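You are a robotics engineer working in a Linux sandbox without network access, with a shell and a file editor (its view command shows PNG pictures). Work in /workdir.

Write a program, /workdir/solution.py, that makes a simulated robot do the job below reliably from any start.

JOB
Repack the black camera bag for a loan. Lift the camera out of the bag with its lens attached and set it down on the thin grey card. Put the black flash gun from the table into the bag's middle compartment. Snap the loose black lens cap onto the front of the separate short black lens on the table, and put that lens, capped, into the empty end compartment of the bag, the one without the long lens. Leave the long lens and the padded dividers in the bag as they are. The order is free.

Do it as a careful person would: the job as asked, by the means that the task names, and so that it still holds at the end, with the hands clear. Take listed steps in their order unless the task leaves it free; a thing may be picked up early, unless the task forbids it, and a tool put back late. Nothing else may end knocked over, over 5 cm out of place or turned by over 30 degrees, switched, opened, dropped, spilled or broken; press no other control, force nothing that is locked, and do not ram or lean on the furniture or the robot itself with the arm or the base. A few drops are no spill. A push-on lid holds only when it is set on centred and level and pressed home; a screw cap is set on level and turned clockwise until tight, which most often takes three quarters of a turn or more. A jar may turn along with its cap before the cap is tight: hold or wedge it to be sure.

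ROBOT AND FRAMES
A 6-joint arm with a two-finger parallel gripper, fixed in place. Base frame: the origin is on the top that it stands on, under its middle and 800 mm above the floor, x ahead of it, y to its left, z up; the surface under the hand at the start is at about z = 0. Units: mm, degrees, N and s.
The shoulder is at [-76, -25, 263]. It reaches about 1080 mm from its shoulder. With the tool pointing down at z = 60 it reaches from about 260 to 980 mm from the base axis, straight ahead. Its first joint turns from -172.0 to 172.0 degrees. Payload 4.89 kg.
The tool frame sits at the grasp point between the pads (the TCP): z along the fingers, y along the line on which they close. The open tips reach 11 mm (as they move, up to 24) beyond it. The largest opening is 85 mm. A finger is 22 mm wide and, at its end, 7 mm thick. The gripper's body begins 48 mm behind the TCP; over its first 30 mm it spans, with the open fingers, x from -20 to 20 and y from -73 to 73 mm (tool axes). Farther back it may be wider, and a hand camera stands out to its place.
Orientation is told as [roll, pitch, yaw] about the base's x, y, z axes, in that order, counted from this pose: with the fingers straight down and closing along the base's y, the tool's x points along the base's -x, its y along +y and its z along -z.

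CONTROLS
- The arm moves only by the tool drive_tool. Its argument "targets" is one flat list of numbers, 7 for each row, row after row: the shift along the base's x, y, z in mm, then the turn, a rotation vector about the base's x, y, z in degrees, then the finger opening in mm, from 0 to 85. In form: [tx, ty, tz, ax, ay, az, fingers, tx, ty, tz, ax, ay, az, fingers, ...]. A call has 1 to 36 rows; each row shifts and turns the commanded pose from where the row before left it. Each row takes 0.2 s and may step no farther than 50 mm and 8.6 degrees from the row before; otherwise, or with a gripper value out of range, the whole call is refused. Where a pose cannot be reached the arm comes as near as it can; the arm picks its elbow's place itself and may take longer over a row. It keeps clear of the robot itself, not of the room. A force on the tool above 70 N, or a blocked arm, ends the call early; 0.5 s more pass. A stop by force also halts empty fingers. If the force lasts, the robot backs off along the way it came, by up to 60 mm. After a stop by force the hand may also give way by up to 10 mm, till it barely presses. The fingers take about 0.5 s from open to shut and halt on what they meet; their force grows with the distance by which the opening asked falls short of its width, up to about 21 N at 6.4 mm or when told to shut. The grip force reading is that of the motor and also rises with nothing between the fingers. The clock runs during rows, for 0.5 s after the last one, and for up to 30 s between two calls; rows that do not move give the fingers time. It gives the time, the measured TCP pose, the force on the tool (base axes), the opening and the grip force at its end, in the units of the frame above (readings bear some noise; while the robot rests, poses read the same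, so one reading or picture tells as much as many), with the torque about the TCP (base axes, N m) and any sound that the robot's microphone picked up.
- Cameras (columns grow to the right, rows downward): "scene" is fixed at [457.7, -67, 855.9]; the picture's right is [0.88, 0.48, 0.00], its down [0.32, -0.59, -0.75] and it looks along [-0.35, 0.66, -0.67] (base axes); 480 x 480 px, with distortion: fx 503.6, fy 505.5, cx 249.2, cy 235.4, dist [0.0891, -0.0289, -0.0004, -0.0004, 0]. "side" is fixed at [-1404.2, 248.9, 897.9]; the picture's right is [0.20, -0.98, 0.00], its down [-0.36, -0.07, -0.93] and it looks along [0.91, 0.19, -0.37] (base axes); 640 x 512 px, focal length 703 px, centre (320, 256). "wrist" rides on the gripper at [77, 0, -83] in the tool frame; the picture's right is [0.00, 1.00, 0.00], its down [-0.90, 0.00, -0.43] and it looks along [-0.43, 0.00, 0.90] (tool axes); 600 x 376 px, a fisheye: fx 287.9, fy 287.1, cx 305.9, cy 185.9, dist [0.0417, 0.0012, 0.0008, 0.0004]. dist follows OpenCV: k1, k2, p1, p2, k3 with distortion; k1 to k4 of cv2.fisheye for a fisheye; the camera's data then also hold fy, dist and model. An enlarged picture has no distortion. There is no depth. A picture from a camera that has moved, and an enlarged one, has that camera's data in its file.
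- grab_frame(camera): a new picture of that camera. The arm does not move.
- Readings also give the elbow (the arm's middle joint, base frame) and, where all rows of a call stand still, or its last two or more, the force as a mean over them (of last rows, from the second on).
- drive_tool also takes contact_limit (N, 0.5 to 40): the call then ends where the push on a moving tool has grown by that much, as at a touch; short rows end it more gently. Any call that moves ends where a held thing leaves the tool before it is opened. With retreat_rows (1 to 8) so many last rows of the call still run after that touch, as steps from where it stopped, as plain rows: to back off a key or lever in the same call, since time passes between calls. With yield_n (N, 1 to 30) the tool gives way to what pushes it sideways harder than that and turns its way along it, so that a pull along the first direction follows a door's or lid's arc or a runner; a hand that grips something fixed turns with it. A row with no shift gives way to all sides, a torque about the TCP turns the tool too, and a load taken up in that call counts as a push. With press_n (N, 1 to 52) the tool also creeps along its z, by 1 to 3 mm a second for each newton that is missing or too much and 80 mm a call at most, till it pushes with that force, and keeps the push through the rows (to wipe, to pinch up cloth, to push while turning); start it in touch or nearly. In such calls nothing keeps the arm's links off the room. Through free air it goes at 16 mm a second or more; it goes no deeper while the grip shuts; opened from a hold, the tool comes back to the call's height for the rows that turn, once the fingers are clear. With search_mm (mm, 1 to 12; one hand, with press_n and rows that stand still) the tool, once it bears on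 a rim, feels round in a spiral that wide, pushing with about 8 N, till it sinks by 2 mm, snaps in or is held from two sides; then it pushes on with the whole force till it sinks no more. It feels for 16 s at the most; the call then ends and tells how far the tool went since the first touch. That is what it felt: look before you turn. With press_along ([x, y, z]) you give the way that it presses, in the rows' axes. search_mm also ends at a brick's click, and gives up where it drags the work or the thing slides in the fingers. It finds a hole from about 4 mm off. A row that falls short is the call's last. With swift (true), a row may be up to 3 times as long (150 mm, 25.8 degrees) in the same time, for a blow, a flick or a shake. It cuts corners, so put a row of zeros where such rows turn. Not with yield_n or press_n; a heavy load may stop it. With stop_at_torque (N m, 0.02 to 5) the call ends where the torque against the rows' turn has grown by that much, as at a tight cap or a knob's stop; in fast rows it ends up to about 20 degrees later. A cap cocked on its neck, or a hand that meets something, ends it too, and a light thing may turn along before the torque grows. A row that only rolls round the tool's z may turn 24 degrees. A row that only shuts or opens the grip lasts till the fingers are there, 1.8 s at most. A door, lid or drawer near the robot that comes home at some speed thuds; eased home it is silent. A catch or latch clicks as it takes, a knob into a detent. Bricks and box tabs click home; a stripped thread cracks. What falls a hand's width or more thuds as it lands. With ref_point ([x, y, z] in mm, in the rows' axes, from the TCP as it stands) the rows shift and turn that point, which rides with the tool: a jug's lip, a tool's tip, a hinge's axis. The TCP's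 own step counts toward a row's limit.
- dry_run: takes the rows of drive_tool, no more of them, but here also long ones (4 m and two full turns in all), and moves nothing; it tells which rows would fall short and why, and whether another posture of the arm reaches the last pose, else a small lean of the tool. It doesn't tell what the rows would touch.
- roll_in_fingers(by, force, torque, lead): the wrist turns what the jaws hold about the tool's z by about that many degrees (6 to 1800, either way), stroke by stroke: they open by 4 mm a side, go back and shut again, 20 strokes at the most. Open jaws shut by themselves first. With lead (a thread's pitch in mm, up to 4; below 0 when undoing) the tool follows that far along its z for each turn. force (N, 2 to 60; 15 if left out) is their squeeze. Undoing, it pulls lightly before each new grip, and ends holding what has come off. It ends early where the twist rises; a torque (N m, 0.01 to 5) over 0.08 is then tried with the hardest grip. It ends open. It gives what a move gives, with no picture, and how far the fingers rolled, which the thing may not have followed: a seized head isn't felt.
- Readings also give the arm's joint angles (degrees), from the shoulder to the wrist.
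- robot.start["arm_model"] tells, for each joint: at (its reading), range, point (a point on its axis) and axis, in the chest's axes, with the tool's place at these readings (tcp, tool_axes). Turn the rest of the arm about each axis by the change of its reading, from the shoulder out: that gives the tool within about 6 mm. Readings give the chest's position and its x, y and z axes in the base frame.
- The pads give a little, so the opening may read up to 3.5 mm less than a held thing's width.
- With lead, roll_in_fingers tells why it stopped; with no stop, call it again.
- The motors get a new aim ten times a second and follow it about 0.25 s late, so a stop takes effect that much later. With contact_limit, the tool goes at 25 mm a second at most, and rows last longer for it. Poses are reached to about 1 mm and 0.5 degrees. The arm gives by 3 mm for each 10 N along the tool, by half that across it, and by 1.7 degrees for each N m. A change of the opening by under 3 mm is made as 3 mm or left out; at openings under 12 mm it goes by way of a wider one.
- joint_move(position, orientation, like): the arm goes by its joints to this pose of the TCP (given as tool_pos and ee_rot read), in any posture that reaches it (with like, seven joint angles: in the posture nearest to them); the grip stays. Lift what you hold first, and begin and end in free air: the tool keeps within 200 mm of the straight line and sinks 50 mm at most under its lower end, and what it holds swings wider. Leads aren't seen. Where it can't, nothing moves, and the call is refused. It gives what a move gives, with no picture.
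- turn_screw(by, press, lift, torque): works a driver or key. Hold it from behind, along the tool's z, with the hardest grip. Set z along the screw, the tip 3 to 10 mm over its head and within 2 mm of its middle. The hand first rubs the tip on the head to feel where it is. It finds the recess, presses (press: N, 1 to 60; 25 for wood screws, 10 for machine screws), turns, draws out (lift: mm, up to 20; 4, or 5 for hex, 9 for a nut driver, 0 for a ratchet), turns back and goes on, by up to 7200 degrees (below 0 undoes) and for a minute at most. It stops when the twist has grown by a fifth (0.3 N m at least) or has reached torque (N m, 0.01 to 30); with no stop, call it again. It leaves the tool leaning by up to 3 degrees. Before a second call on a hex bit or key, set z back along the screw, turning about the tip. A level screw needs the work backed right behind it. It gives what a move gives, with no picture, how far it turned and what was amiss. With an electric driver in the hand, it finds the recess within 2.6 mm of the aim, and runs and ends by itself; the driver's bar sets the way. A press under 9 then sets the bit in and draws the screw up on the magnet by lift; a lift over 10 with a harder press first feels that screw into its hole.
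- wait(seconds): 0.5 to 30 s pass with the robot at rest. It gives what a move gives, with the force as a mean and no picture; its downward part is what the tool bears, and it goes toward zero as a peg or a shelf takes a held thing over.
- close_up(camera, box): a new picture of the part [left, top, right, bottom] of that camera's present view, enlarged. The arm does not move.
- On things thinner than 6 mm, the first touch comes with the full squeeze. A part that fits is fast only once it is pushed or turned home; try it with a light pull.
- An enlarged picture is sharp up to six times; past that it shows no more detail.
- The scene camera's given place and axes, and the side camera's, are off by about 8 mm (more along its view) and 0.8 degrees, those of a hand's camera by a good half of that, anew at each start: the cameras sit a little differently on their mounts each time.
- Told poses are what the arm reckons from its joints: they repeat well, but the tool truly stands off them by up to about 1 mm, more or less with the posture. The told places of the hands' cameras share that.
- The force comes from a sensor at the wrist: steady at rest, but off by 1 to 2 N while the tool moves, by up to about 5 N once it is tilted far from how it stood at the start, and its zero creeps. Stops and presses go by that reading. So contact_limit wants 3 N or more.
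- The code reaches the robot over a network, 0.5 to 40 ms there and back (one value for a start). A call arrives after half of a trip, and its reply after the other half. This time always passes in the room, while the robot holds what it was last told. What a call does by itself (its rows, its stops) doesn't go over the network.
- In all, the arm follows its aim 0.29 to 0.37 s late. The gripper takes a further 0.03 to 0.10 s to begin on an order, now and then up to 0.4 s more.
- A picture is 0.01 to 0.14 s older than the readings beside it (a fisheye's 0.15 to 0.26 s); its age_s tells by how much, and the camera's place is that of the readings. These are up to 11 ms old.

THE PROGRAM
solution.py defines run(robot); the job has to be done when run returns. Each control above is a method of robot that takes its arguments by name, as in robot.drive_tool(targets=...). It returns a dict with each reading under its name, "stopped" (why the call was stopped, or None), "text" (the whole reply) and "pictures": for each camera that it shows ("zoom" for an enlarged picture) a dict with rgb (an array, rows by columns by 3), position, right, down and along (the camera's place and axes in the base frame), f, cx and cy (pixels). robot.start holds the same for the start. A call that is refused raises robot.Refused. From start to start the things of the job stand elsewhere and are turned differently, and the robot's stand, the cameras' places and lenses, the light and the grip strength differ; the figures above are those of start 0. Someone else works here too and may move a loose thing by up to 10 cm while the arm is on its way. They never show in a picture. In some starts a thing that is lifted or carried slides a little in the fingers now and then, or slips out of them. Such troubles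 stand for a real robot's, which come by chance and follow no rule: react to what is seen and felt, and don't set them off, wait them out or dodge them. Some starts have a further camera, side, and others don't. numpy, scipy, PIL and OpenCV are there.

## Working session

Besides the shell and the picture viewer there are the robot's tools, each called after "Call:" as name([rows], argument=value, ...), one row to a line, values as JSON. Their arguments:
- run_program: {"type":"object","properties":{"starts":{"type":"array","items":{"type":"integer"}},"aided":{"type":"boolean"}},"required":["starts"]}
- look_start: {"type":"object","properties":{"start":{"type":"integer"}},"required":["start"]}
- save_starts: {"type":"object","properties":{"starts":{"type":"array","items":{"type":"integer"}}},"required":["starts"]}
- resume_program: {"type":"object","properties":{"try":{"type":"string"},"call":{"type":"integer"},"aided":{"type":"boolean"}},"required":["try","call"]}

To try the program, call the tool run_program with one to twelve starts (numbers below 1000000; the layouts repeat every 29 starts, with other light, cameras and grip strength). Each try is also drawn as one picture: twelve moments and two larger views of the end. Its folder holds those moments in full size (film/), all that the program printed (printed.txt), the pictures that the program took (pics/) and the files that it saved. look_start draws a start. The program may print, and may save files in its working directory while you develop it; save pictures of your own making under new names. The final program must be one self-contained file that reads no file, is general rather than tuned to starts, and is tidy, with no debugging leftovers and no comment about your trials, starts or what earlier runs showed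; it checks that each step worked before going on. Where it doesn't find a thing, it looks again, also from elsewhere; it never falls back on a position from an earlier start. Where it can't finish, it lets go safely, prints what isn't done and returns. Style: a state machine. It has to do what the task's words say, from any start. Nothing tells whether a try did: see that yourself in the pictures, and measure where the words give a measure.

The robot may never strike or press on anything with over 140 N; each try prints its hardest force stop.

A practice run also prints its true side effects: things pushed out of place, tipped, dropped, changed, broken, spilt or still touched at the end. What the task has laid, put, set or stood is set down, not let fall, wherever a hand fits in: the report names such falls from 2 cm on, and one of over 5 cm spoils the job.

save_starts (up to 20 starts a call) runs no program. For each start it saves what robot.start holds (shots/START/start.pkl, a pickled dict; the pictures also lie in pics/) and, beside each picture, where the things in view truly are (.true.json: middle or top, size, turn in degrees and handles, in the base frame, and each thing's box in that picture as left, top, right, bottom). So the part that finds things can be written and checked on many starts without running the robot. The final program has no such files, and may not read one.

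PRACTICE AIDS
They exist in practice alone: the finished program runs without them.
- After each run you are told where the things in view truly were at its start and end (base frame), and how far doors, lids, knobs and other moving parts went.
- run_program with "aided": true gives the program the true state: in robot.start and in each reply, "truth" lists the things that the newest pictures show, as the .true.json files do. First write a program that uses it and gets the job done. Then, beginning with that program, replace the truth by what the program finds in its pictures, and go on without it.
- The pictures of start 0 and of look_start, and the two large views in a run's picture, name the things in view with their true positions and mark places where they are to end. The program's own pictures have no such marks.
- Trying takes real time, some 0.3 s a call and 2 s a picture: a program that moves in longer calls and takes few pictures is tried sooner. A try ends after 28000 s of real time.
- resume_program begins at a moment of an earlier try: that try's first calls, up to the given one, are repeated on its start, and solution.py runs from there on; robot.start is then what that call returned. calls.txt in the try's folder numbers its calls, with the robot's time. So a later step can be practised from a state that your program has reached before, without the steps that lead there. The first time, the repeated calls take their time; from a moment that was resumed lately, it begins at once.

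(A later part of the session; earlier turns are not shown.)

Call:
run_program(starts=[30,31,32,33,34,35,36,37,38,39], aided=true)

```text
start 30: the program ran to its end; ended at 190 s after 96 calls; force stops 0; side effects: none; picture: runs/033_start30/film.png
truly, at the start (base frame, mm): reflex camera middle [793.0, 416.0, 74.0], turned 176.0 degrees; grey card middle [463.0, 585.0, 1.0], turned 170.0 degrees; flash gun middle [685.0, 682.0, 30.0], turned -101.0 degrees; fixed telephoto lens middle [519.0, 156.0, 42.0], turned 179.0 degrees; right bag compartment top [739.0, 275.0, 12.0], turned -135.0 degrees; zip pull middle [696.0, 214.0, 231.0], turned -129.0 degrees; zip pull middle [624.0, 324.0, 60.0], turned 146.0 degrees; zip pull middle [783.0, 194.0, 205.0], turned -115.0 degrees
truly, at the end (base frame, mm): reflex camera middle [460.0, 567.0, 64.0], turned -92.0 degrees; grey card middle [463.0, 585.0, 1.0], turned 170.0 degrees; flash gun middle [855.0, 361.0, 41.0], turned 62.0 degrees; fixed telephoto lens middle [755.0, 294.0, 53.0], turned 162.0 degrees; right bag compartment top [739.0, 275.0, 11.0], turned -135.0 degrees; tablet strap middle [908.0, 312.0, 196.0], its own corners [[894.0, 343.0, 127.0], [864.0, 309.0, 127.0], [919.0, 284.0, 259.0], [956.0, 305.0, 268.0]], 55% lying open; zip pull middle [696.0, 214.0, 230.0], turned -129.0 degrees; zip pull middle [783.0, 194.0, 205.0], turned -115.0 degrees; camera bag middle [851.0, 377.0, 138.0]; fifty-five millimetre lens cap middle [755.0, 294.0, 97.0], turned -151.0 degrees; right padded divider middle [801.0, 343.0, 77.0], turned -135.0 degrees; zip pull middle [996.0, 500.0, 233.0], turned 36.0 degrees; flash battery door middle [864.0, 352.0, 72.0], turned to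 -0.0 degrees (shut 0.0, open 120.0); right divider tab middle [736.0, 399.0, 75.0], turned to 0.1 degrees (shut -70.0, open 70.0); focus ring middle [755.0, 294.0, 62.0], turned to 0.4 degrees (shut 0.0, open 150.0); right divider front hook tape middle [729.0, 410.0, 75.0], turned to -0.1 degrees (shut -25.0, open 25.0)
truly, parts that move: card door turns from 0 (shut) to 120 (open) degrees: -0 at the start, -0 to -0 on the way, -0 at the end; battery door turns from 0 (shut) to 110 (open) degrees: 0 at the start, 0 to 0 on the way, 0 at the end; right divider tab turns from -70 (shut) to 70 (open) degrees: 0 at the start, -1.9 to 0.1 on the way, 0.1 at the end; mode dial turns from 0 (shut) to 180 (open) degrees: 0 at the start, 0 to 0 on the way, 0 at the end; zoom ring turns from 0 (shut) to 70 (open) degrees: 0 at the start, 0 to 0.1 on the way, 0 at the end; focus ring turns from 0 (shut) to 150 (open) degrees: 0 at the start, 0 to 0.4 on the way, 0.4 at the end; fixed telephoto aperture ring turns from 0 (shut) to 45 (open) degrees: 0 at the start, 0 to 0 on the way, 0 at the end; battery door latch slides from 0 (shut) to 4 (open) mm: 0 at the start, 0 to 0 on the way, 0 at the end
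in hand [-0.2, -1.1, 20.8] [0.97]; overhang 0 [0.81]; lens down [-0.4, 0.1, -29.0]; dot [-13.5, 13.5, 133.0, -2.6] bag [824.6, 385.3, 0.0, 315.3]; down [-0.2, -0.4, 1.9]; camera [468.9, 583.2, 0.0, -9.0] [463.8, 583.7, 0.0, 80.0]; flash down [-0.1, 1.9, -45.9]; The bag is repacked.
heard  snap

start 31: the program ran to its end; ended at 198 s after 94 calls; force stops 0; side effects: none; picture: runs/033_start31/film.png
truly, at the start (base frame, mm): reflex camera middle [267.0, 805.0, 74.0], turned -139.0 degrees; grey card middle [6.0, 704.0, 1.0], turned 55.0 degrees; flash gun middle [2.0, 917.0, 30.0], turned -56.0 degrees; fixed telephoto lens middle [227.0, 419.0, 42.0], turned 11.0 degrees; zip pull middle [341.0, 593.0, 231.0], turned -84.0 degrees
truly, at the end (base frame, mm): reflex camera middle [21.0, 695.0, 64.0], turned -27.0 degrees; grey card middle [6.0, 704.0, 1.0], turned 55.0 degrees; flash gun middle [350.0, 804.0, 41.0], turned 107.0 degrees; fixed telephoto lens middle [326.0, 692.0, 53.0], turned 14.0 degrees; tablet strap middle [422.0, 813.0, 196.0], its own corners [[389.0, 824.0, 127.0], [393.0, 779.0, 127.0], [450.0, 801.0, 259.0], [460.0, 842.0, 268.0]], 55% lying open; zip pull middle [341.0, 593.0, 230.0], turned -84.0 degrees; zip pull middle [416.0, 641.0, 205.0], turned -70.0 degrees; camera bag middle [335.0, 819.0, 138.0]; fifty-five millimetre lens cap middle [326.0, 692.0, 98.0], turned -87.0 degrees; right padded divider middle [324.0, 758.0, 77.0], turned -90.0 degrees; zip pull middle [350.0, 1008.0, 233.0], turned 81.0 degrees; flash battery door middle [363.0, 804.0, 72.0], turned to -0.0 degrees (shut 0.0, open 120.0); right divider tab middle [238.0, 752.0, 75.0], turned to 0.1 degrees (shut -70.0, open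 70.0); focus ring middle [326.0, 692.0, 62.0], turned to 0.0 degrees (shut 0.0, open 150.0); right divider front hook tape middle [226.0, 755.0, 75.0], turned to -0.1 degrees (shut -25.0, open 25.0); left padded divider middle [320.0, 871.0, 77.0], turned -90.0 degrees
truly, parts that move: card door turns from 0 (shut) to 120 (open) degrees: -0 at the start, -0 to -0 on the way, -0 at the end; battery door turns from 0 (shut) to 110 (open) degrees: 0 at the start, 0 to 0 on the way, 0 at the end; right divider tab turns from -70 (shut) to 70 (open) degrees: 0 at the start, -2 to 0.1 on the way, 0.1 at the end; zoom ring turns from 0 (shut) to 70 (open) degrees: 0 at the start, 0 to 10.1 on the way, 10.1 at the end; mode dial turns from 0 (shut) to 180 (open) degrees: 0 at the start, 0 to 0 on the way, 0 at the end; focus ring turns from 0 (shut) to 150 (open) degrees: 0 at the start, 0 to 0 on the way, 0 at the end; fixed telephoto aperture ring turns from 0 (shut) to 45 (open) degrees: 0 at the start, 0 to 0 on the way, 0 at the end; zoom sleeve slides from 0 (shut) to -30 (open) mm: -0 at the start, -0.3 to -0 on the way, -0.3 at the end
in hand [-1.8, -0.8, 21.9] [0.97]; overhang 0 [0.83]; lens down [0.1, 1.3, -30.1]; dot [-13.2, 13.5, 133.0, -2.1] bag [309.2, 805.5, 0.0, 0.4]; down [-0.3, -0.2, 0.0]; camera [8.6, 710.2, 0.0, 55.8] [5.8, 703.9, 0.0, 145.5]; flash down [0.1, 1.2, -45.5]; The bag is repacked.
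heard  snap

start 32: the program ran to its end; ended at 214 s after 108 calls; force stops 0; side effects: none; picture: runs/033_start32/film.png
truly, at the start (base frame, mm): reflex camera middle [793.0, 416.0, 74.0], turned 176.0 degrees; grey card middle [509.0, 540.0, 1.0], turned 81.0 degrees; flash gun middle [685.0, 682.0, 30.0], turned -101.0 degrees; fixed telephoto lens middle [491.0, 129.0, 42.0], turned -78.0 degrees
truly, at the end (base frame, mm): reflex camera middle [493.0, 555.0, 64.0], turned 179.0 degrees; grey card middle [509.0, 540.0, 1.0], turned 81.0 degrees; flash gun middle [837.0, 369.0, 30.0], turned -127.0 degrees; middle bag compartment top [828.0, 390.0, 11.0], turned -135.0 degrees; fixed telephoto lens middle [754.0, 293.0, 53.0], turned -73.0 degrees; tablet strap middle [908.0, 311.0, 196.0], its own corners [[893.0, 343.0, 127.0], [864.0, 309.0, 127.0], [919.0, 284.0, 259.0], [956.0, 305.0, 268.0]], 55% lying open; zip pull middle [696.0, 214.0, 230.0], turned -129.0 degrees; zip pull middle [783.0, 194.0, 205.0], turned -115.0 degrees; camera bag middle [851.0, 377.0, 138.0]; fifty-five millimetre lens cap middle [754.0, 293.0, 98.0], turned -130.0 degrees; right padded divider middle [801.0, 343.0, 77.0], turned -135.0 degrees; zip pull middle [996.0, 500.0, 233.0], turned 36.0 degrees; right divider tab middle [736.0, 399.0, 75.0], turned to 0.1 degrees (shut -70.0, open 70.0); focus ring middle [754.0, 293.0, 62.0], turned to 1.5 degrees (shut 0.0, open 150.0); right divider front hook tape middle [729.0, 409.0, 75.0], turned to -0.1 degrees (shut -25.0, open 25.0); left padded divider middle [877.0, 425.0, 77.0], turned -135.0 degrees
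truly, parts that move: card door turns from 0 (shut) to 120 (open) degrees: -0 at the start, -0 to -0 on the way, -0 at the end; battery door turns from 0 (shut) to 110 (open) degrees: 0 at the start, 0 to 0 on the way, 0 at the end; zoom ring turns from 0 (shut) to 70 (open) degrees: 0 at the start, 0 to 0.1 on the way, 0.1 at the end; zoom sleeve slides from 0 (shut) to -30 (open) mm: -0 at the start, -0.3 to -0 on the way, -0.3 at the end; mode dial turns from 0 (shut) to 180 (open) degrees: 0 at the start, 0 to 0 on the way, 0 at the end; right divider tab turns from -70 (shut) to 70 (open) degrees: 0 at the start, -3.2 to 0.1 on the way, 0.1 at the end; focus ring turns from 0 (shut) to 150 (open) degrees: 0 at the start, 0 to 1.5 on the way, 1.5 at the end; fixed telephoto aperture ring turns from 0 (shut) to 45 (open) degrees: 0 at the start, 0 to 0 on the way, 0 at the end
in hand [-1.1, -0.3, 21.3] [0.94]; overhang 0 [0.83]; lens down [0.1, 0.1, -29.0]; dot [-13.7, 13.4, 133.0, -2.7] bag [824.9, 385.1, 0.0, 315.3]; down [-0.5, 0.5, 13.6]; camera [510.8, 546.1, 0.0, -98.4] [510.1, 540.4, 0.0, -8.9]; Setback in STOW_FLASH: the flash gun slipped out of the fingers
flash down [0.3, 1.5, -32.8]; The bag is repacked.
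heard  snap thud thud

start 33: the program ran to its end; ended at 185 s after 96 calls; force stops 0; side effects: none; picture: runs/033_start33/film.png
truly, at the start (base frame, mm): reflex camera middle [267.0, 805.0, 74.0], turned -139.0 degrees; grey card middle [23.0, 704.0, 1.0], turned 112.0 degrees; flash gun middle [2.0, 917.0, 30.0], turned -56.0 degrees; fixed telephoto lens middle [191.0, 417.0, 42.0], turned -74.0 degrees; right bag compartment top [328.0, 667.0, 12.0], turned -90.0 degrees
truly, at the end (base frame, mm): reflex camera middle [8.0, 695.0, 64.0], turned -149.0 degrees; grey card middle [23.0, 704.0, 1.0], turned 112.0 degrees; flash gun middle [351.0, 808.0, 78.0], turned 175.0 degrees; fixed telephoto lens middle [327.0, 692.0, 53.0], turned -71.0 degrees; right bag compartment top [328.0, 667.0, 11.0], turned -90.0 degrees; tablet strap middle [422.0, 813.0, 196.0], its own corners [[389.0, 824.0, 127.0], [393.0, 779.0, 127.0], [449.0, 801.0, 259.0], [460.0, 842.0, 268.0]], 57% lying open; zip pull middle [341.0, 594.0, 230.0], turned -84.0 degrees; zip pull middle [416.0, 641.0, 205.0], turned -70.0 degrees; camera bag middle [335.0, 819.0, 138.0]; flash battery door middle [344.0, 809.0, 111.0], turned to -0.0 degrees (shut 0.0, open 120.0); fifty-five millimetre lens cap middle [327.0, 692.0, 98.0], turned -85.0 degrees; flash lock wheel middle [385.0, 809.0, 101.0], turned to -0.0 degrees (shut 0.0, open 120.0); flash test button middle [362.0, 830.0, 102.0], slid to -0.0 (shut 0.0, open 2.0); right padded divider middle [324.0, 758.0, 77.0], turned -90.0 degrees; zip pull middle [350.0, 1008.0, 233.0], turned 81.0 degrees; right divider tab middle [238.0, 752.0, 75.0], turned to -0.0 degrees (shut -70.0, open 70.0)
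truly, parts that move: card door turns from 0 (shut) to 120 (open) degrees: -0 at the start, -0 to -0 on the way, -0 at the end; camera power switch turns from 0 (shut) to 35 (open) degrees: 0 at the start, 0 to 0 on the way, 0 at the end; right divider tab turns from -70 (shut) to 70 (open) degrees: 0 at the start, -0.3 to 0 on the way, -0 at the end; right divider front hook tape turns from -25 (shut) to 25 (open) degrees: -0 at the start, -0 to 0.1 on the way, 0 at the end; mode dial turns from 0 (shut) to 180 (open) degrees: 0 at the start, 0 to 0 on the way, 0 at the end; battery door turns from 0 (shut) to 110 (open) degrees: 0 at the start, 0 to 0 on the way, 0 at the end; focus ring turns from 0 (shut) to 150 (open) degrees: 0 at the start, 0 to 0.1 on the way, 0.1 at the end; fixed telephoto aperture ring turns from 0 (shut) to 45 (open) degrees: 0 at the start, 0 to 0 on the way, 0 at the end
in hand [-0.1, -0.1, 21.0] [0.94]; overhang 0 [0.85]; lens down [0.8, 1.3, -29.4]; dot [-13.7, 13.2, 133.0, -2.9] bag [310.4, 806.0, 0.0, 0.3]; down [-0.2, 0.6, 0.9]; camera [27.1, 697.7, 0.0, -65.9] [23.1, 704.5, 0.0, 22.6]; flash down [0.0, 1.2, -36.3]; The bag is repacked.
heard  snap

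start 34: the program ran to its end; ended at 194 s after 96 calls; force stops 0; side effects: none; picture: runs/033_start34/film.png
truly, at the start (base frame, mm): reflex camera middle [793.0, 416.0, 74.0], turned 176.0 degrees; grey card middle [524.0, 541.0, 1.0], turned 34.0 degrees; flash gun middle [685.0, 682.0, 30.0], turned -101.0 degrees; fixed telephoto lens middle [457.0, 182.0, 42.0], turned -30.0 degrees; zip pull middle [696.0, 214.0, 231.0], turned -129.0 degrees; focus ring middle [457.0, 182.0, 51.0], turned to 0.0 degrees (shut 0.0, open 150.0); zip pull middle [783.0, 194.0, 205.0], turned -115.0 degrees; fixed telephoto aperture ring middle [457.0, 182.0, 13.0], turned to 0.0 degrees (shut 0.0, open 45.0); zip pull middle [637.0, 226.0, 49.0], turned -136.0 degrees; zip pull middle [624.0, 324.0, 60.0], turned 146.0 degrees; fifty-five millimetre lens cap middle [368.0, 269.0, 2.0], turned -135.0 degrees
truly, at the end (base frame, mm): reflex camera middle [534.0, 526.0, 64.0], turned -48.0 degrees; grey card middle [524.0, 541.0, 1.0], turned 34.0 degrees; flash gun middle [850.0, 356.0, 41.0], turned 68.0 degrees; fixed telephoto lens middle [753.0, 292.0, 53.0], turned -28.0 degrees; tablet strap middle [908.0, 312.0, 196.0], its own corners [[894.0, 343.0, 127.0], [864.0, 309.0, 127.0], [919.0, 284.0, 259.0], [956.0, 306.0, 268.0]], 55% lying open; zip pull middle [696.0, 214.0, 230.0], turned -129.0 degrees; zip pull middle [783.0, 194.0, 205.0], turned -115.0 degrees; camera bag middle [851.0, 377.0, 138.0]; fifty-five millimetre lens cap middle [753.0, 293.0, 98.0], turned -132.0 degrees; right padded divider middle [801.0, 343.0, 77.0], turned -135.0 degrees; zip pull middle [996.0, 501.0, 233.0], turned 36.0 degrees; flash battery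 door middle [859.0, 346.0, 72.0], turned to -0.0 degrees (shut 0.0, open 120.0); right divider tab middle [736.0, 399.0, 75.0], turned to 0.1 degrees (shut -70.0, open 70.0); right divider front hook tape middle [729.0, 410.0, 75.0], turned to -0.1 degrees (shut -25.0, open 25.0); focus ring middle [753.0, 292.0, 62.0], turned to 0.1 degrees (shut 0.0, open 150.0); left padded divider middle [877.0, 425.0, 77.0], turned -135.0 degrees
truly, parts that move: focus ring turns from 0 (shut) to 150 (open) degrees: 0 at the start, 0 to 0.1 on the way, 0.1 at the end; fixed telephoto aperture ring turns from 0 (shut) to 45 (open) degrees: 0 at the start, 0 to 0 on the way, 0 at the end; card door turns from 0 (shut) to 120 (open) degrees: -0 at the start, -0 to -0 on the way, -0 at the end; battery door turns from 0 (shut) to 110 (open) degrees: 0 at the start, 0 to 0 on the way, 0 at the end; right divider tab turns from -70 (shut) to 70 (open) degrees: 0 at the start, -1.7 to 0.1 on the way, 0.1 at the end; zoom ring turns from 0 (shut) to 70 (open) degrees: 0 at the start, 0 to 0.1 on the way, 0 at the end; mode dial turns from 0 (shut) to 180 (open) degrees: 0 at the start, 0 to 0 on the way, 0 at the end; flash lock wheel turns from 0 (shut) to 120 (open) degrees: 0 at the start, 0 to 0 on the way, 0 at the end
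in hand [-1.3, -0.1, 20.7] [0.94]; overhang 0 [0.83]; lens down [-0.5, -0.3, -5.1]; dot [-13.3, 13.3, 133.0, -2.4] bag [824.0, 386.5, 0.0, 315.4]; down [0.4, 0.1, 5.4]; camera [528.4, 544.9, 0.0, 34.6] [523.9, 541.6, 0.0, 123.9]; flash down [0.4, 1.6, -46.3]; The bag is repacked.
heard  snap

start 35: the program ran to its end; ended at 184 s after 94 calls; force stops 0; side effects: none; picture: runs/033_start35/film.png
truly, at the start (base frame, mm): reflex camera middle [267.0, 805.0, 74.0], turned -139.0 degrees; grey card middle [49.0, 536.0, 1.0], turned -57.0 degrees; flash gun middle [2.0, 917.0, 30.0], turned -56.0 degrees; fixed telephoto lens middle [218.0, 387.0, 42.0], turned 3.0 degrees; zip pull middle [341.0, 594.0, 231.0], turned -84.0 degrees; zip pull middle [212.0, 620.0, 60.0], turned -169.0 degrees; zip pull middle [416.0, 641.0, 205.0], turned -70.0 degrees; card door middle [244.0, 797.0, 136.0], turned to -0.0 degrees (shut 0.0, open 120.0); battery door middle [268.0, 764.0, 115.0], turned to 0.0 degrees (shut 0.0, open 110.0); right divider tab middle [238.0, 752.0, 76.0], turned to 0.0 degrees (shut -70.0, open 70.0); zip pull middle [290.0, 560.0, 49.0], turned -91.0 degrees; focus ring middle [218.0, 387.0, 51.0], turned to 0.0 degrees (shut 0.0, open 150.0)
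truly, at the end (base frame, mm): reflex camera middle [34.0, 526.0, 64.0], turned -138.0 degrees; grey card middle [49.0, 536.0, 1.0], turned -57.0 degrees; flash gun middle [349.0, 802.0, 42.0], turned 112.0 degrees; fixed telephoto lens middle [325.0, 691.0, 54.0], turned 7.0 degrees; tablet strap middle [422.0, 813.0, 196.0], its own corners [[389.0, 824.0, 128.0], [393.0, 779.0, 128.0], [449.0, 801.0, 259.0], [460.0, 842.0, 268.0]], 55% lying open; zip pull middle [341.0, 594.0, 231.0], turned -84.0 degrees; zip pull middle [416.0, 641.0, 205.0], turned -70.0 degrees; camera bag middle [335.0, 819.0, 138.0]; fifty-five millimetre lens cap middle [325.0, 691.0, 98.0], turned -86.0 degrees; right padded divider middle [324.0, 758.0, 77.0], turned -90.0 degrees; zip pull middle [350.0, 1008.0, 234.0], turned 81.0 degrees; flash battery door middle [362.0, 801.0, 73.0], turned to -0.0 degrees (shut 0.0, open 120.0); right divider tab middle [238.0, 752.0, 75.0], turned to 0.0 degrees (shut -70.0, open 70.0); focus ring middle [325.0, 691.0, 63.0], turned to 0.7 degrees (shut 0.0, open 150.0); right divider front hook tape middle [226.0, 755.0, 75.0], turned to -0.0 degrees (shut -25.0, open 25.0); left padded divider middle [320.0, 871.0, 77.0], turned -90.0 degrees
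truly, parts that move: card door turns from 0 (shut) to 120 (open) degrees: -0 at the start, -0 to -0 on the way, -0 at the end; battery door turns from 0 (shut) to 110 (open) degrees: 0 at the start, 0 to 0 on the way, 0 at the end; right divider tab turns from -70 (shut) to 70 (open) degrees: 0 at the start, -1.1 to 0 on the way, 0 at the end; focus ring turns from 0 (shut) to 150 (open) degrees: 0 at the start, 0 to 0.7 on the way, 0.7 at the end; zoom ring turns from 0 (shut) to 70 (open) degrees: 0 at the start, 0 to 0.2 on the way, 0.2 at the end; mode dial turns from 0 (shut) to 180 (open) degrees: 0 at the start, 0 to 0 on the way, 0 at the end; fixed telephoto aperture ring turns from 0 (shut) to 45 (open) degrees: 0 at the start, 0 to 0 on the way, 0 at the end; battery door latch slides from 0 (shut) to 4 (open) mm: 0 at the start, 0 to 0 on the way, 0 at the end
in hand [-1.2, 1.0, 22.3] [0.92]; overhang 0 [0.84]; lens down [-0.4, 0.2, -29.7]; dot [-13.2, 13.4, 133.0, -2.9] bag [310.2, 804.4, 0.0, 0.3]; down [-0.2, 0.7, 1.3]; camera [52.9, 530.1, 0.0, -55.4] [49.3, 534.7, 0.0, 33.2]; flash down [-0.4, 1.4, -44.2]; The bag is repacked.
heard  snap

start 36: the program ran to its end; ended at 198 s after 98 calls; force stops 0; side effects: none; picture: runs/033_start36/film.png
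truly, at the start (base frame, mm): reflex camera middle [758.0, 380.0, 74.0], turned 176.0 degrees; grey card middle [356.0, 414.0, 1.0], turned 161.0 degrees; flash gun middle [649.0, 647.0, 30.0], turned -101.0 degrees; fixed telephoto lens middle [445.0, 86.0, 42.0], turned 24.0 degrees; zip pull middle [661.0, 179.0, 231.0], turned -129.0 degrees
truly, at the end (base frame, mm): reflex camera middle [349.0, 396.0, 64.0], turned -101.0 degrees; grey card middle [356.0, 414.0, 1.0], turned 161.0 degrees; flash gun middle [814.0, 320.0, 41.0], turned 64.0 degrees; fixed telephoto lens middle [719.0, 258.0, 53.0], turned 28.0 degrees; tablet strap middle [873.0, 276.0, 196.0], its own corners [[858.0, 308.0, 127.0], [829.0, 273.0, 127.0], [884.0, 249.0, 259.0], [921.0, 270.0, 268.0]], 57% lying open; zip pull middle [661.0, 179.0, 230.0], turned -129.0 degrees; zip pull middle [747.0, 159.0, 205.0], turned -115.0 degrees; camera bag middle [816.0, 342.0, 138.0]; fifty-five millimetre lens cap middle [719.0, 258.0, 98.0], turned -131.0 degrees; right padded divider middle [765.0, 307.0, 77.0], turned -135.0 degrees; zip pull middle [960.0, 465.0, 233.0], turned 36.0 degrees; flash battery door middle [823.0, 310.0, 72.0], turned to -0.0 degrees (shut 0.0, open 120.0); right divider tab middle [700.0, 364.0, 75.0], turned to 0.1 degrees (shut -70.0, open 70.0); right divider front hook tape middle [694.0, 374.0, 75.0], turned to -0.1 degrees (shut -25.0, open 25.0); focus ring middle [719.0, 258.0, 62.0], turned to 0.0 degrees (shut 0.0, open 150.0); left padded divider middle [842.0, 390.0, 77.0], turned -135.0 degrees
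truly, parts that move: card door turns from 0 (shut) to 120 (open) degrees: -0 at the start, -0 to -0 on the way, -0 at the end; battery door turns from 0 (shut) to 110 (open) degrees: 0 at the start, 0 to 0 on the way, 0 at the end; right divider tab turns from -70 (shut) to 70 (open) degrees: 0 at the start, -0.6 to 0.2 on the way, 0.1 at the end; zoom ring turns from 0 (shut) to 70 (open) degrees: 0 at the start, 0 to 0.1 on the way, 0.1 at the end; mode dial turns from 0 (shut) to 180 (open) degrees: 0 at the start, 0 to 0 on the way, 0 at the end; focus ring turns from 0 (shut) to 150 (open) degrees: 0 at the start, 0 to 0.1 on the way, 0 at the end; fixed telephoto aperture ring turns from 0 (shut) to 45 (open) degrees: 0 at the start, 0 to 0 on the way, 0 at the end; flash lock wheel turns from 0 (shut) to 120 (open) degrees: 0 at the start, 0 to 0 on the way, 0 at the end
in hand [-0.6, -0.0, 20.8] [0.94]; overhang 0 [0.84]; lens down [-0.3, 0.2, -30.2]; dot [-12.9, 13.2, 133.0, -1.6] bag [788.8, 350.2, 0.0, 315.4]; down [-0.0, 0.4, 1.2]; camera [360.4, 411.3, 0.0, -17.8] [355.5, 413.6, 0.0, 71.2]; flash down [-1.9, 1.1, -43.0]; The bag is repacked.
heard  snap

start 37: the program ran to its end; ended at 200 s after 96 calls; force stops 0; side effects: none; picture: runs/033_start37/film.png
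truly, at the start (base frame, mm): reflex camera middle [267.0, 805.0, 74.0], turned -139.0 degrees; grey card middle [50.0, 613.0, 1.0], turned 70.0 degrees; flash gun middle [2.0, 917.0, 30.0], turned -56.0 degrees; fixed telephoto lens middle [212.0, 371.0, 42.0], turned -70.0 degrees
truly, at the end (base frame, mm): reflex camera middle [66.0, 605.0, 64.0], turned -12.0 degrees; grey card middle [50.0, 613.0, 1.0], turned 71.0 degrees; flash gun middle [350.0, 809.0, 41.0], turned 108.0 degrees; fixed telephoto lens middle [325.0, 693.0, 53.0], turned -66.0 degrees; tablet strap middle [422.0, 813.0, 196.0], its own corners [[389.0, 824.0, 127.0], [393.0, 779.0, 127.0], [449.0, 801.0, 259.0], [460.0, 842.0, 268.0]], 57% lying open; zip pull middle [341.0, 594.0, 230.0], turned -84.0 degrees; zip pull middle [416.0, 641.0, 205.0], turned -70.0 degrees; camera bag middle [335.0, 819.0, 138.0]; fifty-five millimetre lens cap middle [325.0, 693.0, 98.0], turned -86.0 degrees; right padded divider middle [324.0, 758.0, 77.0], turned -90.0 degrees; zip pull middle [350.0, 1008.0, 233.0], turned 81.0 degrees; flash battery door middle [363.0, 809.0, 73.0], turned to -0.0 degrees (shut 0.0, open 120.0); right divider tab middle [238.0, 752.0, 75.0], turned to -0.0 degrees (shut -70.0, open 70.0); focus ring middle [325.0, 693.0, 62.0], turned to 0.4 degrees (shut 0.0, open 150.0); right divider front hook tape middle [226.0, 755.0, 75.0], turned to 0.0 degrees (shut -25.0, open 25.0); left padded divider middle [320.0, 871.0, 77.0], turned -90.0 degrees
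truly, parts that move: card door turns from 0 (shut) to 120 (open) degrees: -0 at the start, -0 to -0 on the way, -0 at the end; battery door turns from 0 (shut) to 110 (open) degrees: 0 at the start, 0 to 0 on the way, 0 at the end; camera power switch turns from 0 (shut) to 35 (open) degrees: 0 at the start, 0 to 0 on the way, 0 at the end; right divider tab turns from -70 (shut) to 70 (open) degrees: 0 at the start, -1.7 to 0 on the way, -0 at the end; right divider front hook tape turns from -25 (shut) to 25 (open) degrees: -0 at the start, -0 to 1.4 on the way, 0 at the end; mode dial turns from 0 (shut) to 180 (open) degrees: 0 at the start, 0 to 0 on the way, 0 at the end; focus ring turns from 0 (shut) to 150 (open) degrees: 0 at the start, 0 to 0.4 on the way, 0.4 at the end; fixed telephoto aperture ring turns from 0 (shut) to 45 (open) degrees: 0 at the start, 0 to 0 on the way, 0 at the end
in hand [-0.3, 0.3, 21.3] [0.94]; overhang 0 [0.83]; lens down [0.7, 1.9, -30.5]; dot [-13.5, 13.4, 133.0, -2.7] bag [309.2, 805.3, 0.0, 0.3]; down [0.1, -0.1, 1.1]; camera [49.9, 616.7, 0.0, 70.9] [49.5, 613.0, 0.0, 160.5]; flash down [0.8, 1.0, -41.2]; The bag is repacked.
heard  snap

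start 38: the program ran to its end; ended at 184 s after 94 calls; force stops 0; side effects: none; picture: runs/033_start38/film.png
truly, at the start (base frame, mm): reflex camera middle [267.0, 805.0, 74.0], turned -139.0 degrees; grey card middle [28.0, 533.0, 1.0], turned 93.0 degrees; flash gun middle [2.0, 917.0, 30.0], turned -56.0 degrees; fixed telephoto lens middle [255.0, 361.0, 42.0], turned -108.0 degrees; right bag compartment top [328.0, 667.0, 12.0], turned -90.0 degrees; zip pull middle [341.0, 593.0, 231.0], turned -84.0 degrees; zip pull middle [416.0, 641.0, 205.0], turned -70.0 degrees; zip pull middle [290.0, 560.0, 49.0], turned -91.0 degrees; zip pull middle [212.0, 620.0, 60.0], turned -169.0 degrees; battery door middle [268.0, 764.0, 115.0], turned to 0.0 degrees (shut 0.0, open 110.0); tablet strap middle [422.0, 813.0, 196.0], its own corners [[389.0, 824.0, 128.0], [393.0, 779.0, 128.0], [449.0, 801.0, 259.0], [460.0, 842.0, 268.0]], 55% lying open; card door middle [244.0, 797.0, 136.0], turned to -0.0 degrees (shut 0.0, open 120.0); focus ring middle [255.0, 361.0, 51.0], turned to 0.0 degrees (shut 0.0, open 150.0); camera bag middle [335.0, 819.0, 138.0]
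truly, at the end (base frame, mm): reflex camera middle [10.0, 533.0, 64.0], turned -168.0 degrees; grey card middle [28.0, 533.0, 1.0], turned 93.0 degrees; flash gun middle [350.0, 804.0, 41.0], turned 112.0 degrees; middle bag compartment top [310.0, 811.0, 11.0], turned -90.0 degrees; fixed telephoto lens middle [327.0, 691.0, 53.0], turned -103.0 degrees; tablet strap middle [422.0, 813.0, 196.0], its own corners [[389.0, 824.0, 127.0], [393.0, 779.0, 127.0], [450.0, 801.0, 259.0], [460.0, 842.0, 268.0]], 55% lying open; zip pull middle [341.0, 593.0, 230.0], turned -84.0 degrees; zip pull middle [416.0, 641.0, 205.0], turned -70.0 degrees; camera bag middle [335.0, 819.0, 138.0]; fifty-five millimetre lens cap middle [327.0, 691.0, 98.0], turned -85.0 degrees; right padded divider middle [324.0, 758.0, 77.0], turned -90.0 degrees; zip pull middle [350.0, 1008.0, 233.0], turned 81.0 degrees; flash battery door middle [363.0, 804.0, 72.0], turned to -0.0 degrees (shut 0.0, open 120.0); right divider tab middle [238.0, 752.0, 75.0], turned to 0.1 degrees (shut -70.0, open 70.0); focus ring middle [327.0, 691.0, 62.0], turned to 0.1 degrees (shut 0.0, open 150.0); right divider front hook tape middle [226.0, 755.0, 75.0], turned to -0.1 degrees (shut -25.0, open 25.0)
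truly, parts that move: battery door turns from 0 (shut) to 110 (open) degrees: 0 at the start, 0 to 0 on the way, 0 at the end; card door turns from 0 (shut) to 120 (open) degrees: -0 at the start, -0 to -0 on the way, -0 at the end; focus ring turns from 0 (shut) to 150 (open) degrees: 0 at the start, 0 to 0.1 on the way, 0.1 at the end; camera power switch turns from 0 (shut) to 35 (open) degrees: 0 at the start, 0 to 0 on the way, 0 at the end; right divider tab turns from -70 (shut) to 70 (open) degrees: 0 at the start, -2 to 0.1 on the way, 0.1 at the end; right divider front hook tape turns from -25 (shut) to 25 (open) degrees: -0 at the start, -0.1 to 1.7 on the way, -0.1 at the end; mode dial turns from 0 (shut) to 180 (open) degrees: 0 at the start, 0 to 0 on the way, 0 at the end; fixed telephoto aperture ring turns from 0 (shut) to 45 (open) degrees: 0 at the start, 0 to 0 on the way, 0 at the end
in hand [-0.8, -0.6, 20.6] [0.94]; overhang 0 [0.86]; lens down [0.6, 0.3, -30.0]; dot [-13.1, 13.3, 133.0, -3.7] bag [309.9, 806.1, 0.0, 0.3]; down [0.1, 0.4, 1.0]; camera [29.0, 528.7, 0.0, -85.0] [28.1, 533.4, 0.0, 182.9]; flash down [-0.1, 0.5, -45.9]; The bag is repacked.
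heard  snap

start 39: the program ran to its end; ended at 194 s after 94 calls; force stops 0; side effects: none; picture: runs/033_start39/film.png
truly, at the start (base frame, mm): reflex camera middle [793.0, 416.0, 74.0], turned 176.0 degrees; grey card middle [310.0, 414.0, 1.0], turned -102.0 degrees; flash gun middle [685.0, 682.0, 30.0], turned -101.0 degrees; fixed telephoto lens middle [426.0, 169.0, 42.0], turned -152.0 degrees; right bag compartment top [739.0, 275.0, 12.0], turned -135.0 degrees; zip pull middle [696.0, 214.0, 231.0], turned -129.0 degrees; zip pull middle [783.0, 194.0, 205.0], turned -115.0 degrees; zip pull middle [624.0, 324.0, 60.0], turned 146.0 degrees; focus ring middle [426.0, 169.0, 51.0], turned to 0.0 degrees (shut 0.0, open 150.0); zip pull middle [637.0, 226.0, 49.0], turned -136.0 degrees; card door middle [771.0, 427.0, 136.0], turned to -0.0 degrees (shut 0.0, open 120.0); battery door middle [765.0, 386.0, 115.0], turned to 0.0 degrees (shut 0.0, open 110.0); fixed telephoto aperture ring middle [426.0, 169.0, 13.0], turned to 0.0 degrees (shut 0.0, open 45.0); fifty-five millimetre lens cap middle [368.0, 269.0, 2.0], turned -135.0 degrees; right divider tab middle [736.0, 399.0, 76.0], turned to 0.0 degrees (shut -70.0, open 70.0)
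truly, at the end (base frame, mm): reflex camera middle [293.0, 418.0, 64.0], turned 175.0 degrees; grey card middle [310.0, 414.0, 1.0], turned -102.0 degrees; flash gun middle [852.0, 358.0, 41.0], turned 64.0 degrees; fixed telephoto lens middle [754.0, 296.0, 53.0], turned -149.0 degrees; right bag compartment top [739.0, 275.0, 11.0], turned -135.0 degrees; tablet strap middle [908.0, 312.0, 196.0], its own corners [[894.0, 343.0, 127.0], [864.0, 309.0, 127.0], [919.0, 284.0, 259.0], [956.0, 305.0, 268.0]], 57% lying open; zip pull middle [696.0, 214.0, 230.0], turned -129.0 degrees; zip pull middle [783.0, 194.0, 205.0], turned -115.0 degrees; camera bag middle [851.0, 377.0, 138.0]; fifty-five millimetre lens cap middle [754.0, 296.0, 98.0], turned -132.0 degrees; right padded divider middle [801.0, 343.0, 77.0], turned -135.0 degrees; zip pull middle [996.0, 500.0, 233.0], turned 36.0 degrees; flash battery door middle [860.0, 348.0, 72.0], turned to -0.0 degrees (shut 0.0, open 120.0); right divider tab middle [736.0, 399.0, 75.0], turned to 0.1 degrees (shut -70.0, open 70.0); focus ring middle [754.0, 296.0, 62.0], turned to 0.2 degrees (shut 0.0, open 150.0); right divider front hook tape middle [729.0, 410.0, 75.0], turned to -0.1 degrees (shut -25.0, open 25.0)
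truly, parts that move: focus ring turns from 0 (shut) to 150 (open) degrees: 0 at the start, 0 to 0.2 on the way, 0.2 at the end; card door turns from 0 (shut) to 120 (open) degrees: -0 at the start, -0 to -0 on the way, -0 at the end; battery door turns from 0 (shut) to 110 (open) degrees: 0 at the start, 0 to 0 on the way, 0 at the end; fixed telephoto aperture ring turns from 0 (shut) to 45 (open) degrees: 0 at the start, 0 to 0 on the way, 0 at the end; right divider tab turns from -70 (shut) to 70 (open) degrees: 0 at the start, -1.3 to 0.8 on the way, 0.1 at the end; camera power switch turns from 0 (shut) to 35 (open) degrees: 0 at the start, 0 to 0 on the way, 0 at the end; mode dial turns from 0 (shut) to 180 (open) degrees: 0 at the start, 0 to 0 on the way, 0 at the end; zoom ring turns from 0 (shut) to 70 (open) degrees: 0 at the start, 0 to 7.9 on the way, 7.9 at the end
in hand [-0.7, 0.3, 20.3] [0.89]; overhang 0 [0.86]; lens down [0.2, 1.0, -31.6]; dot [-13.5, 13.0, 133.0, -3.5] bag [824.0, 386.6, 0.0, 315.1]; down [-0.0, -0.2, 1.6]; camera [309.8, 408.8, 0.0, -101.6] [310.6, 415.0, 0.0, -12.5]; flash down [-0.5, 0.2, -45.0]; The bag is repacked.
heard  snap
```

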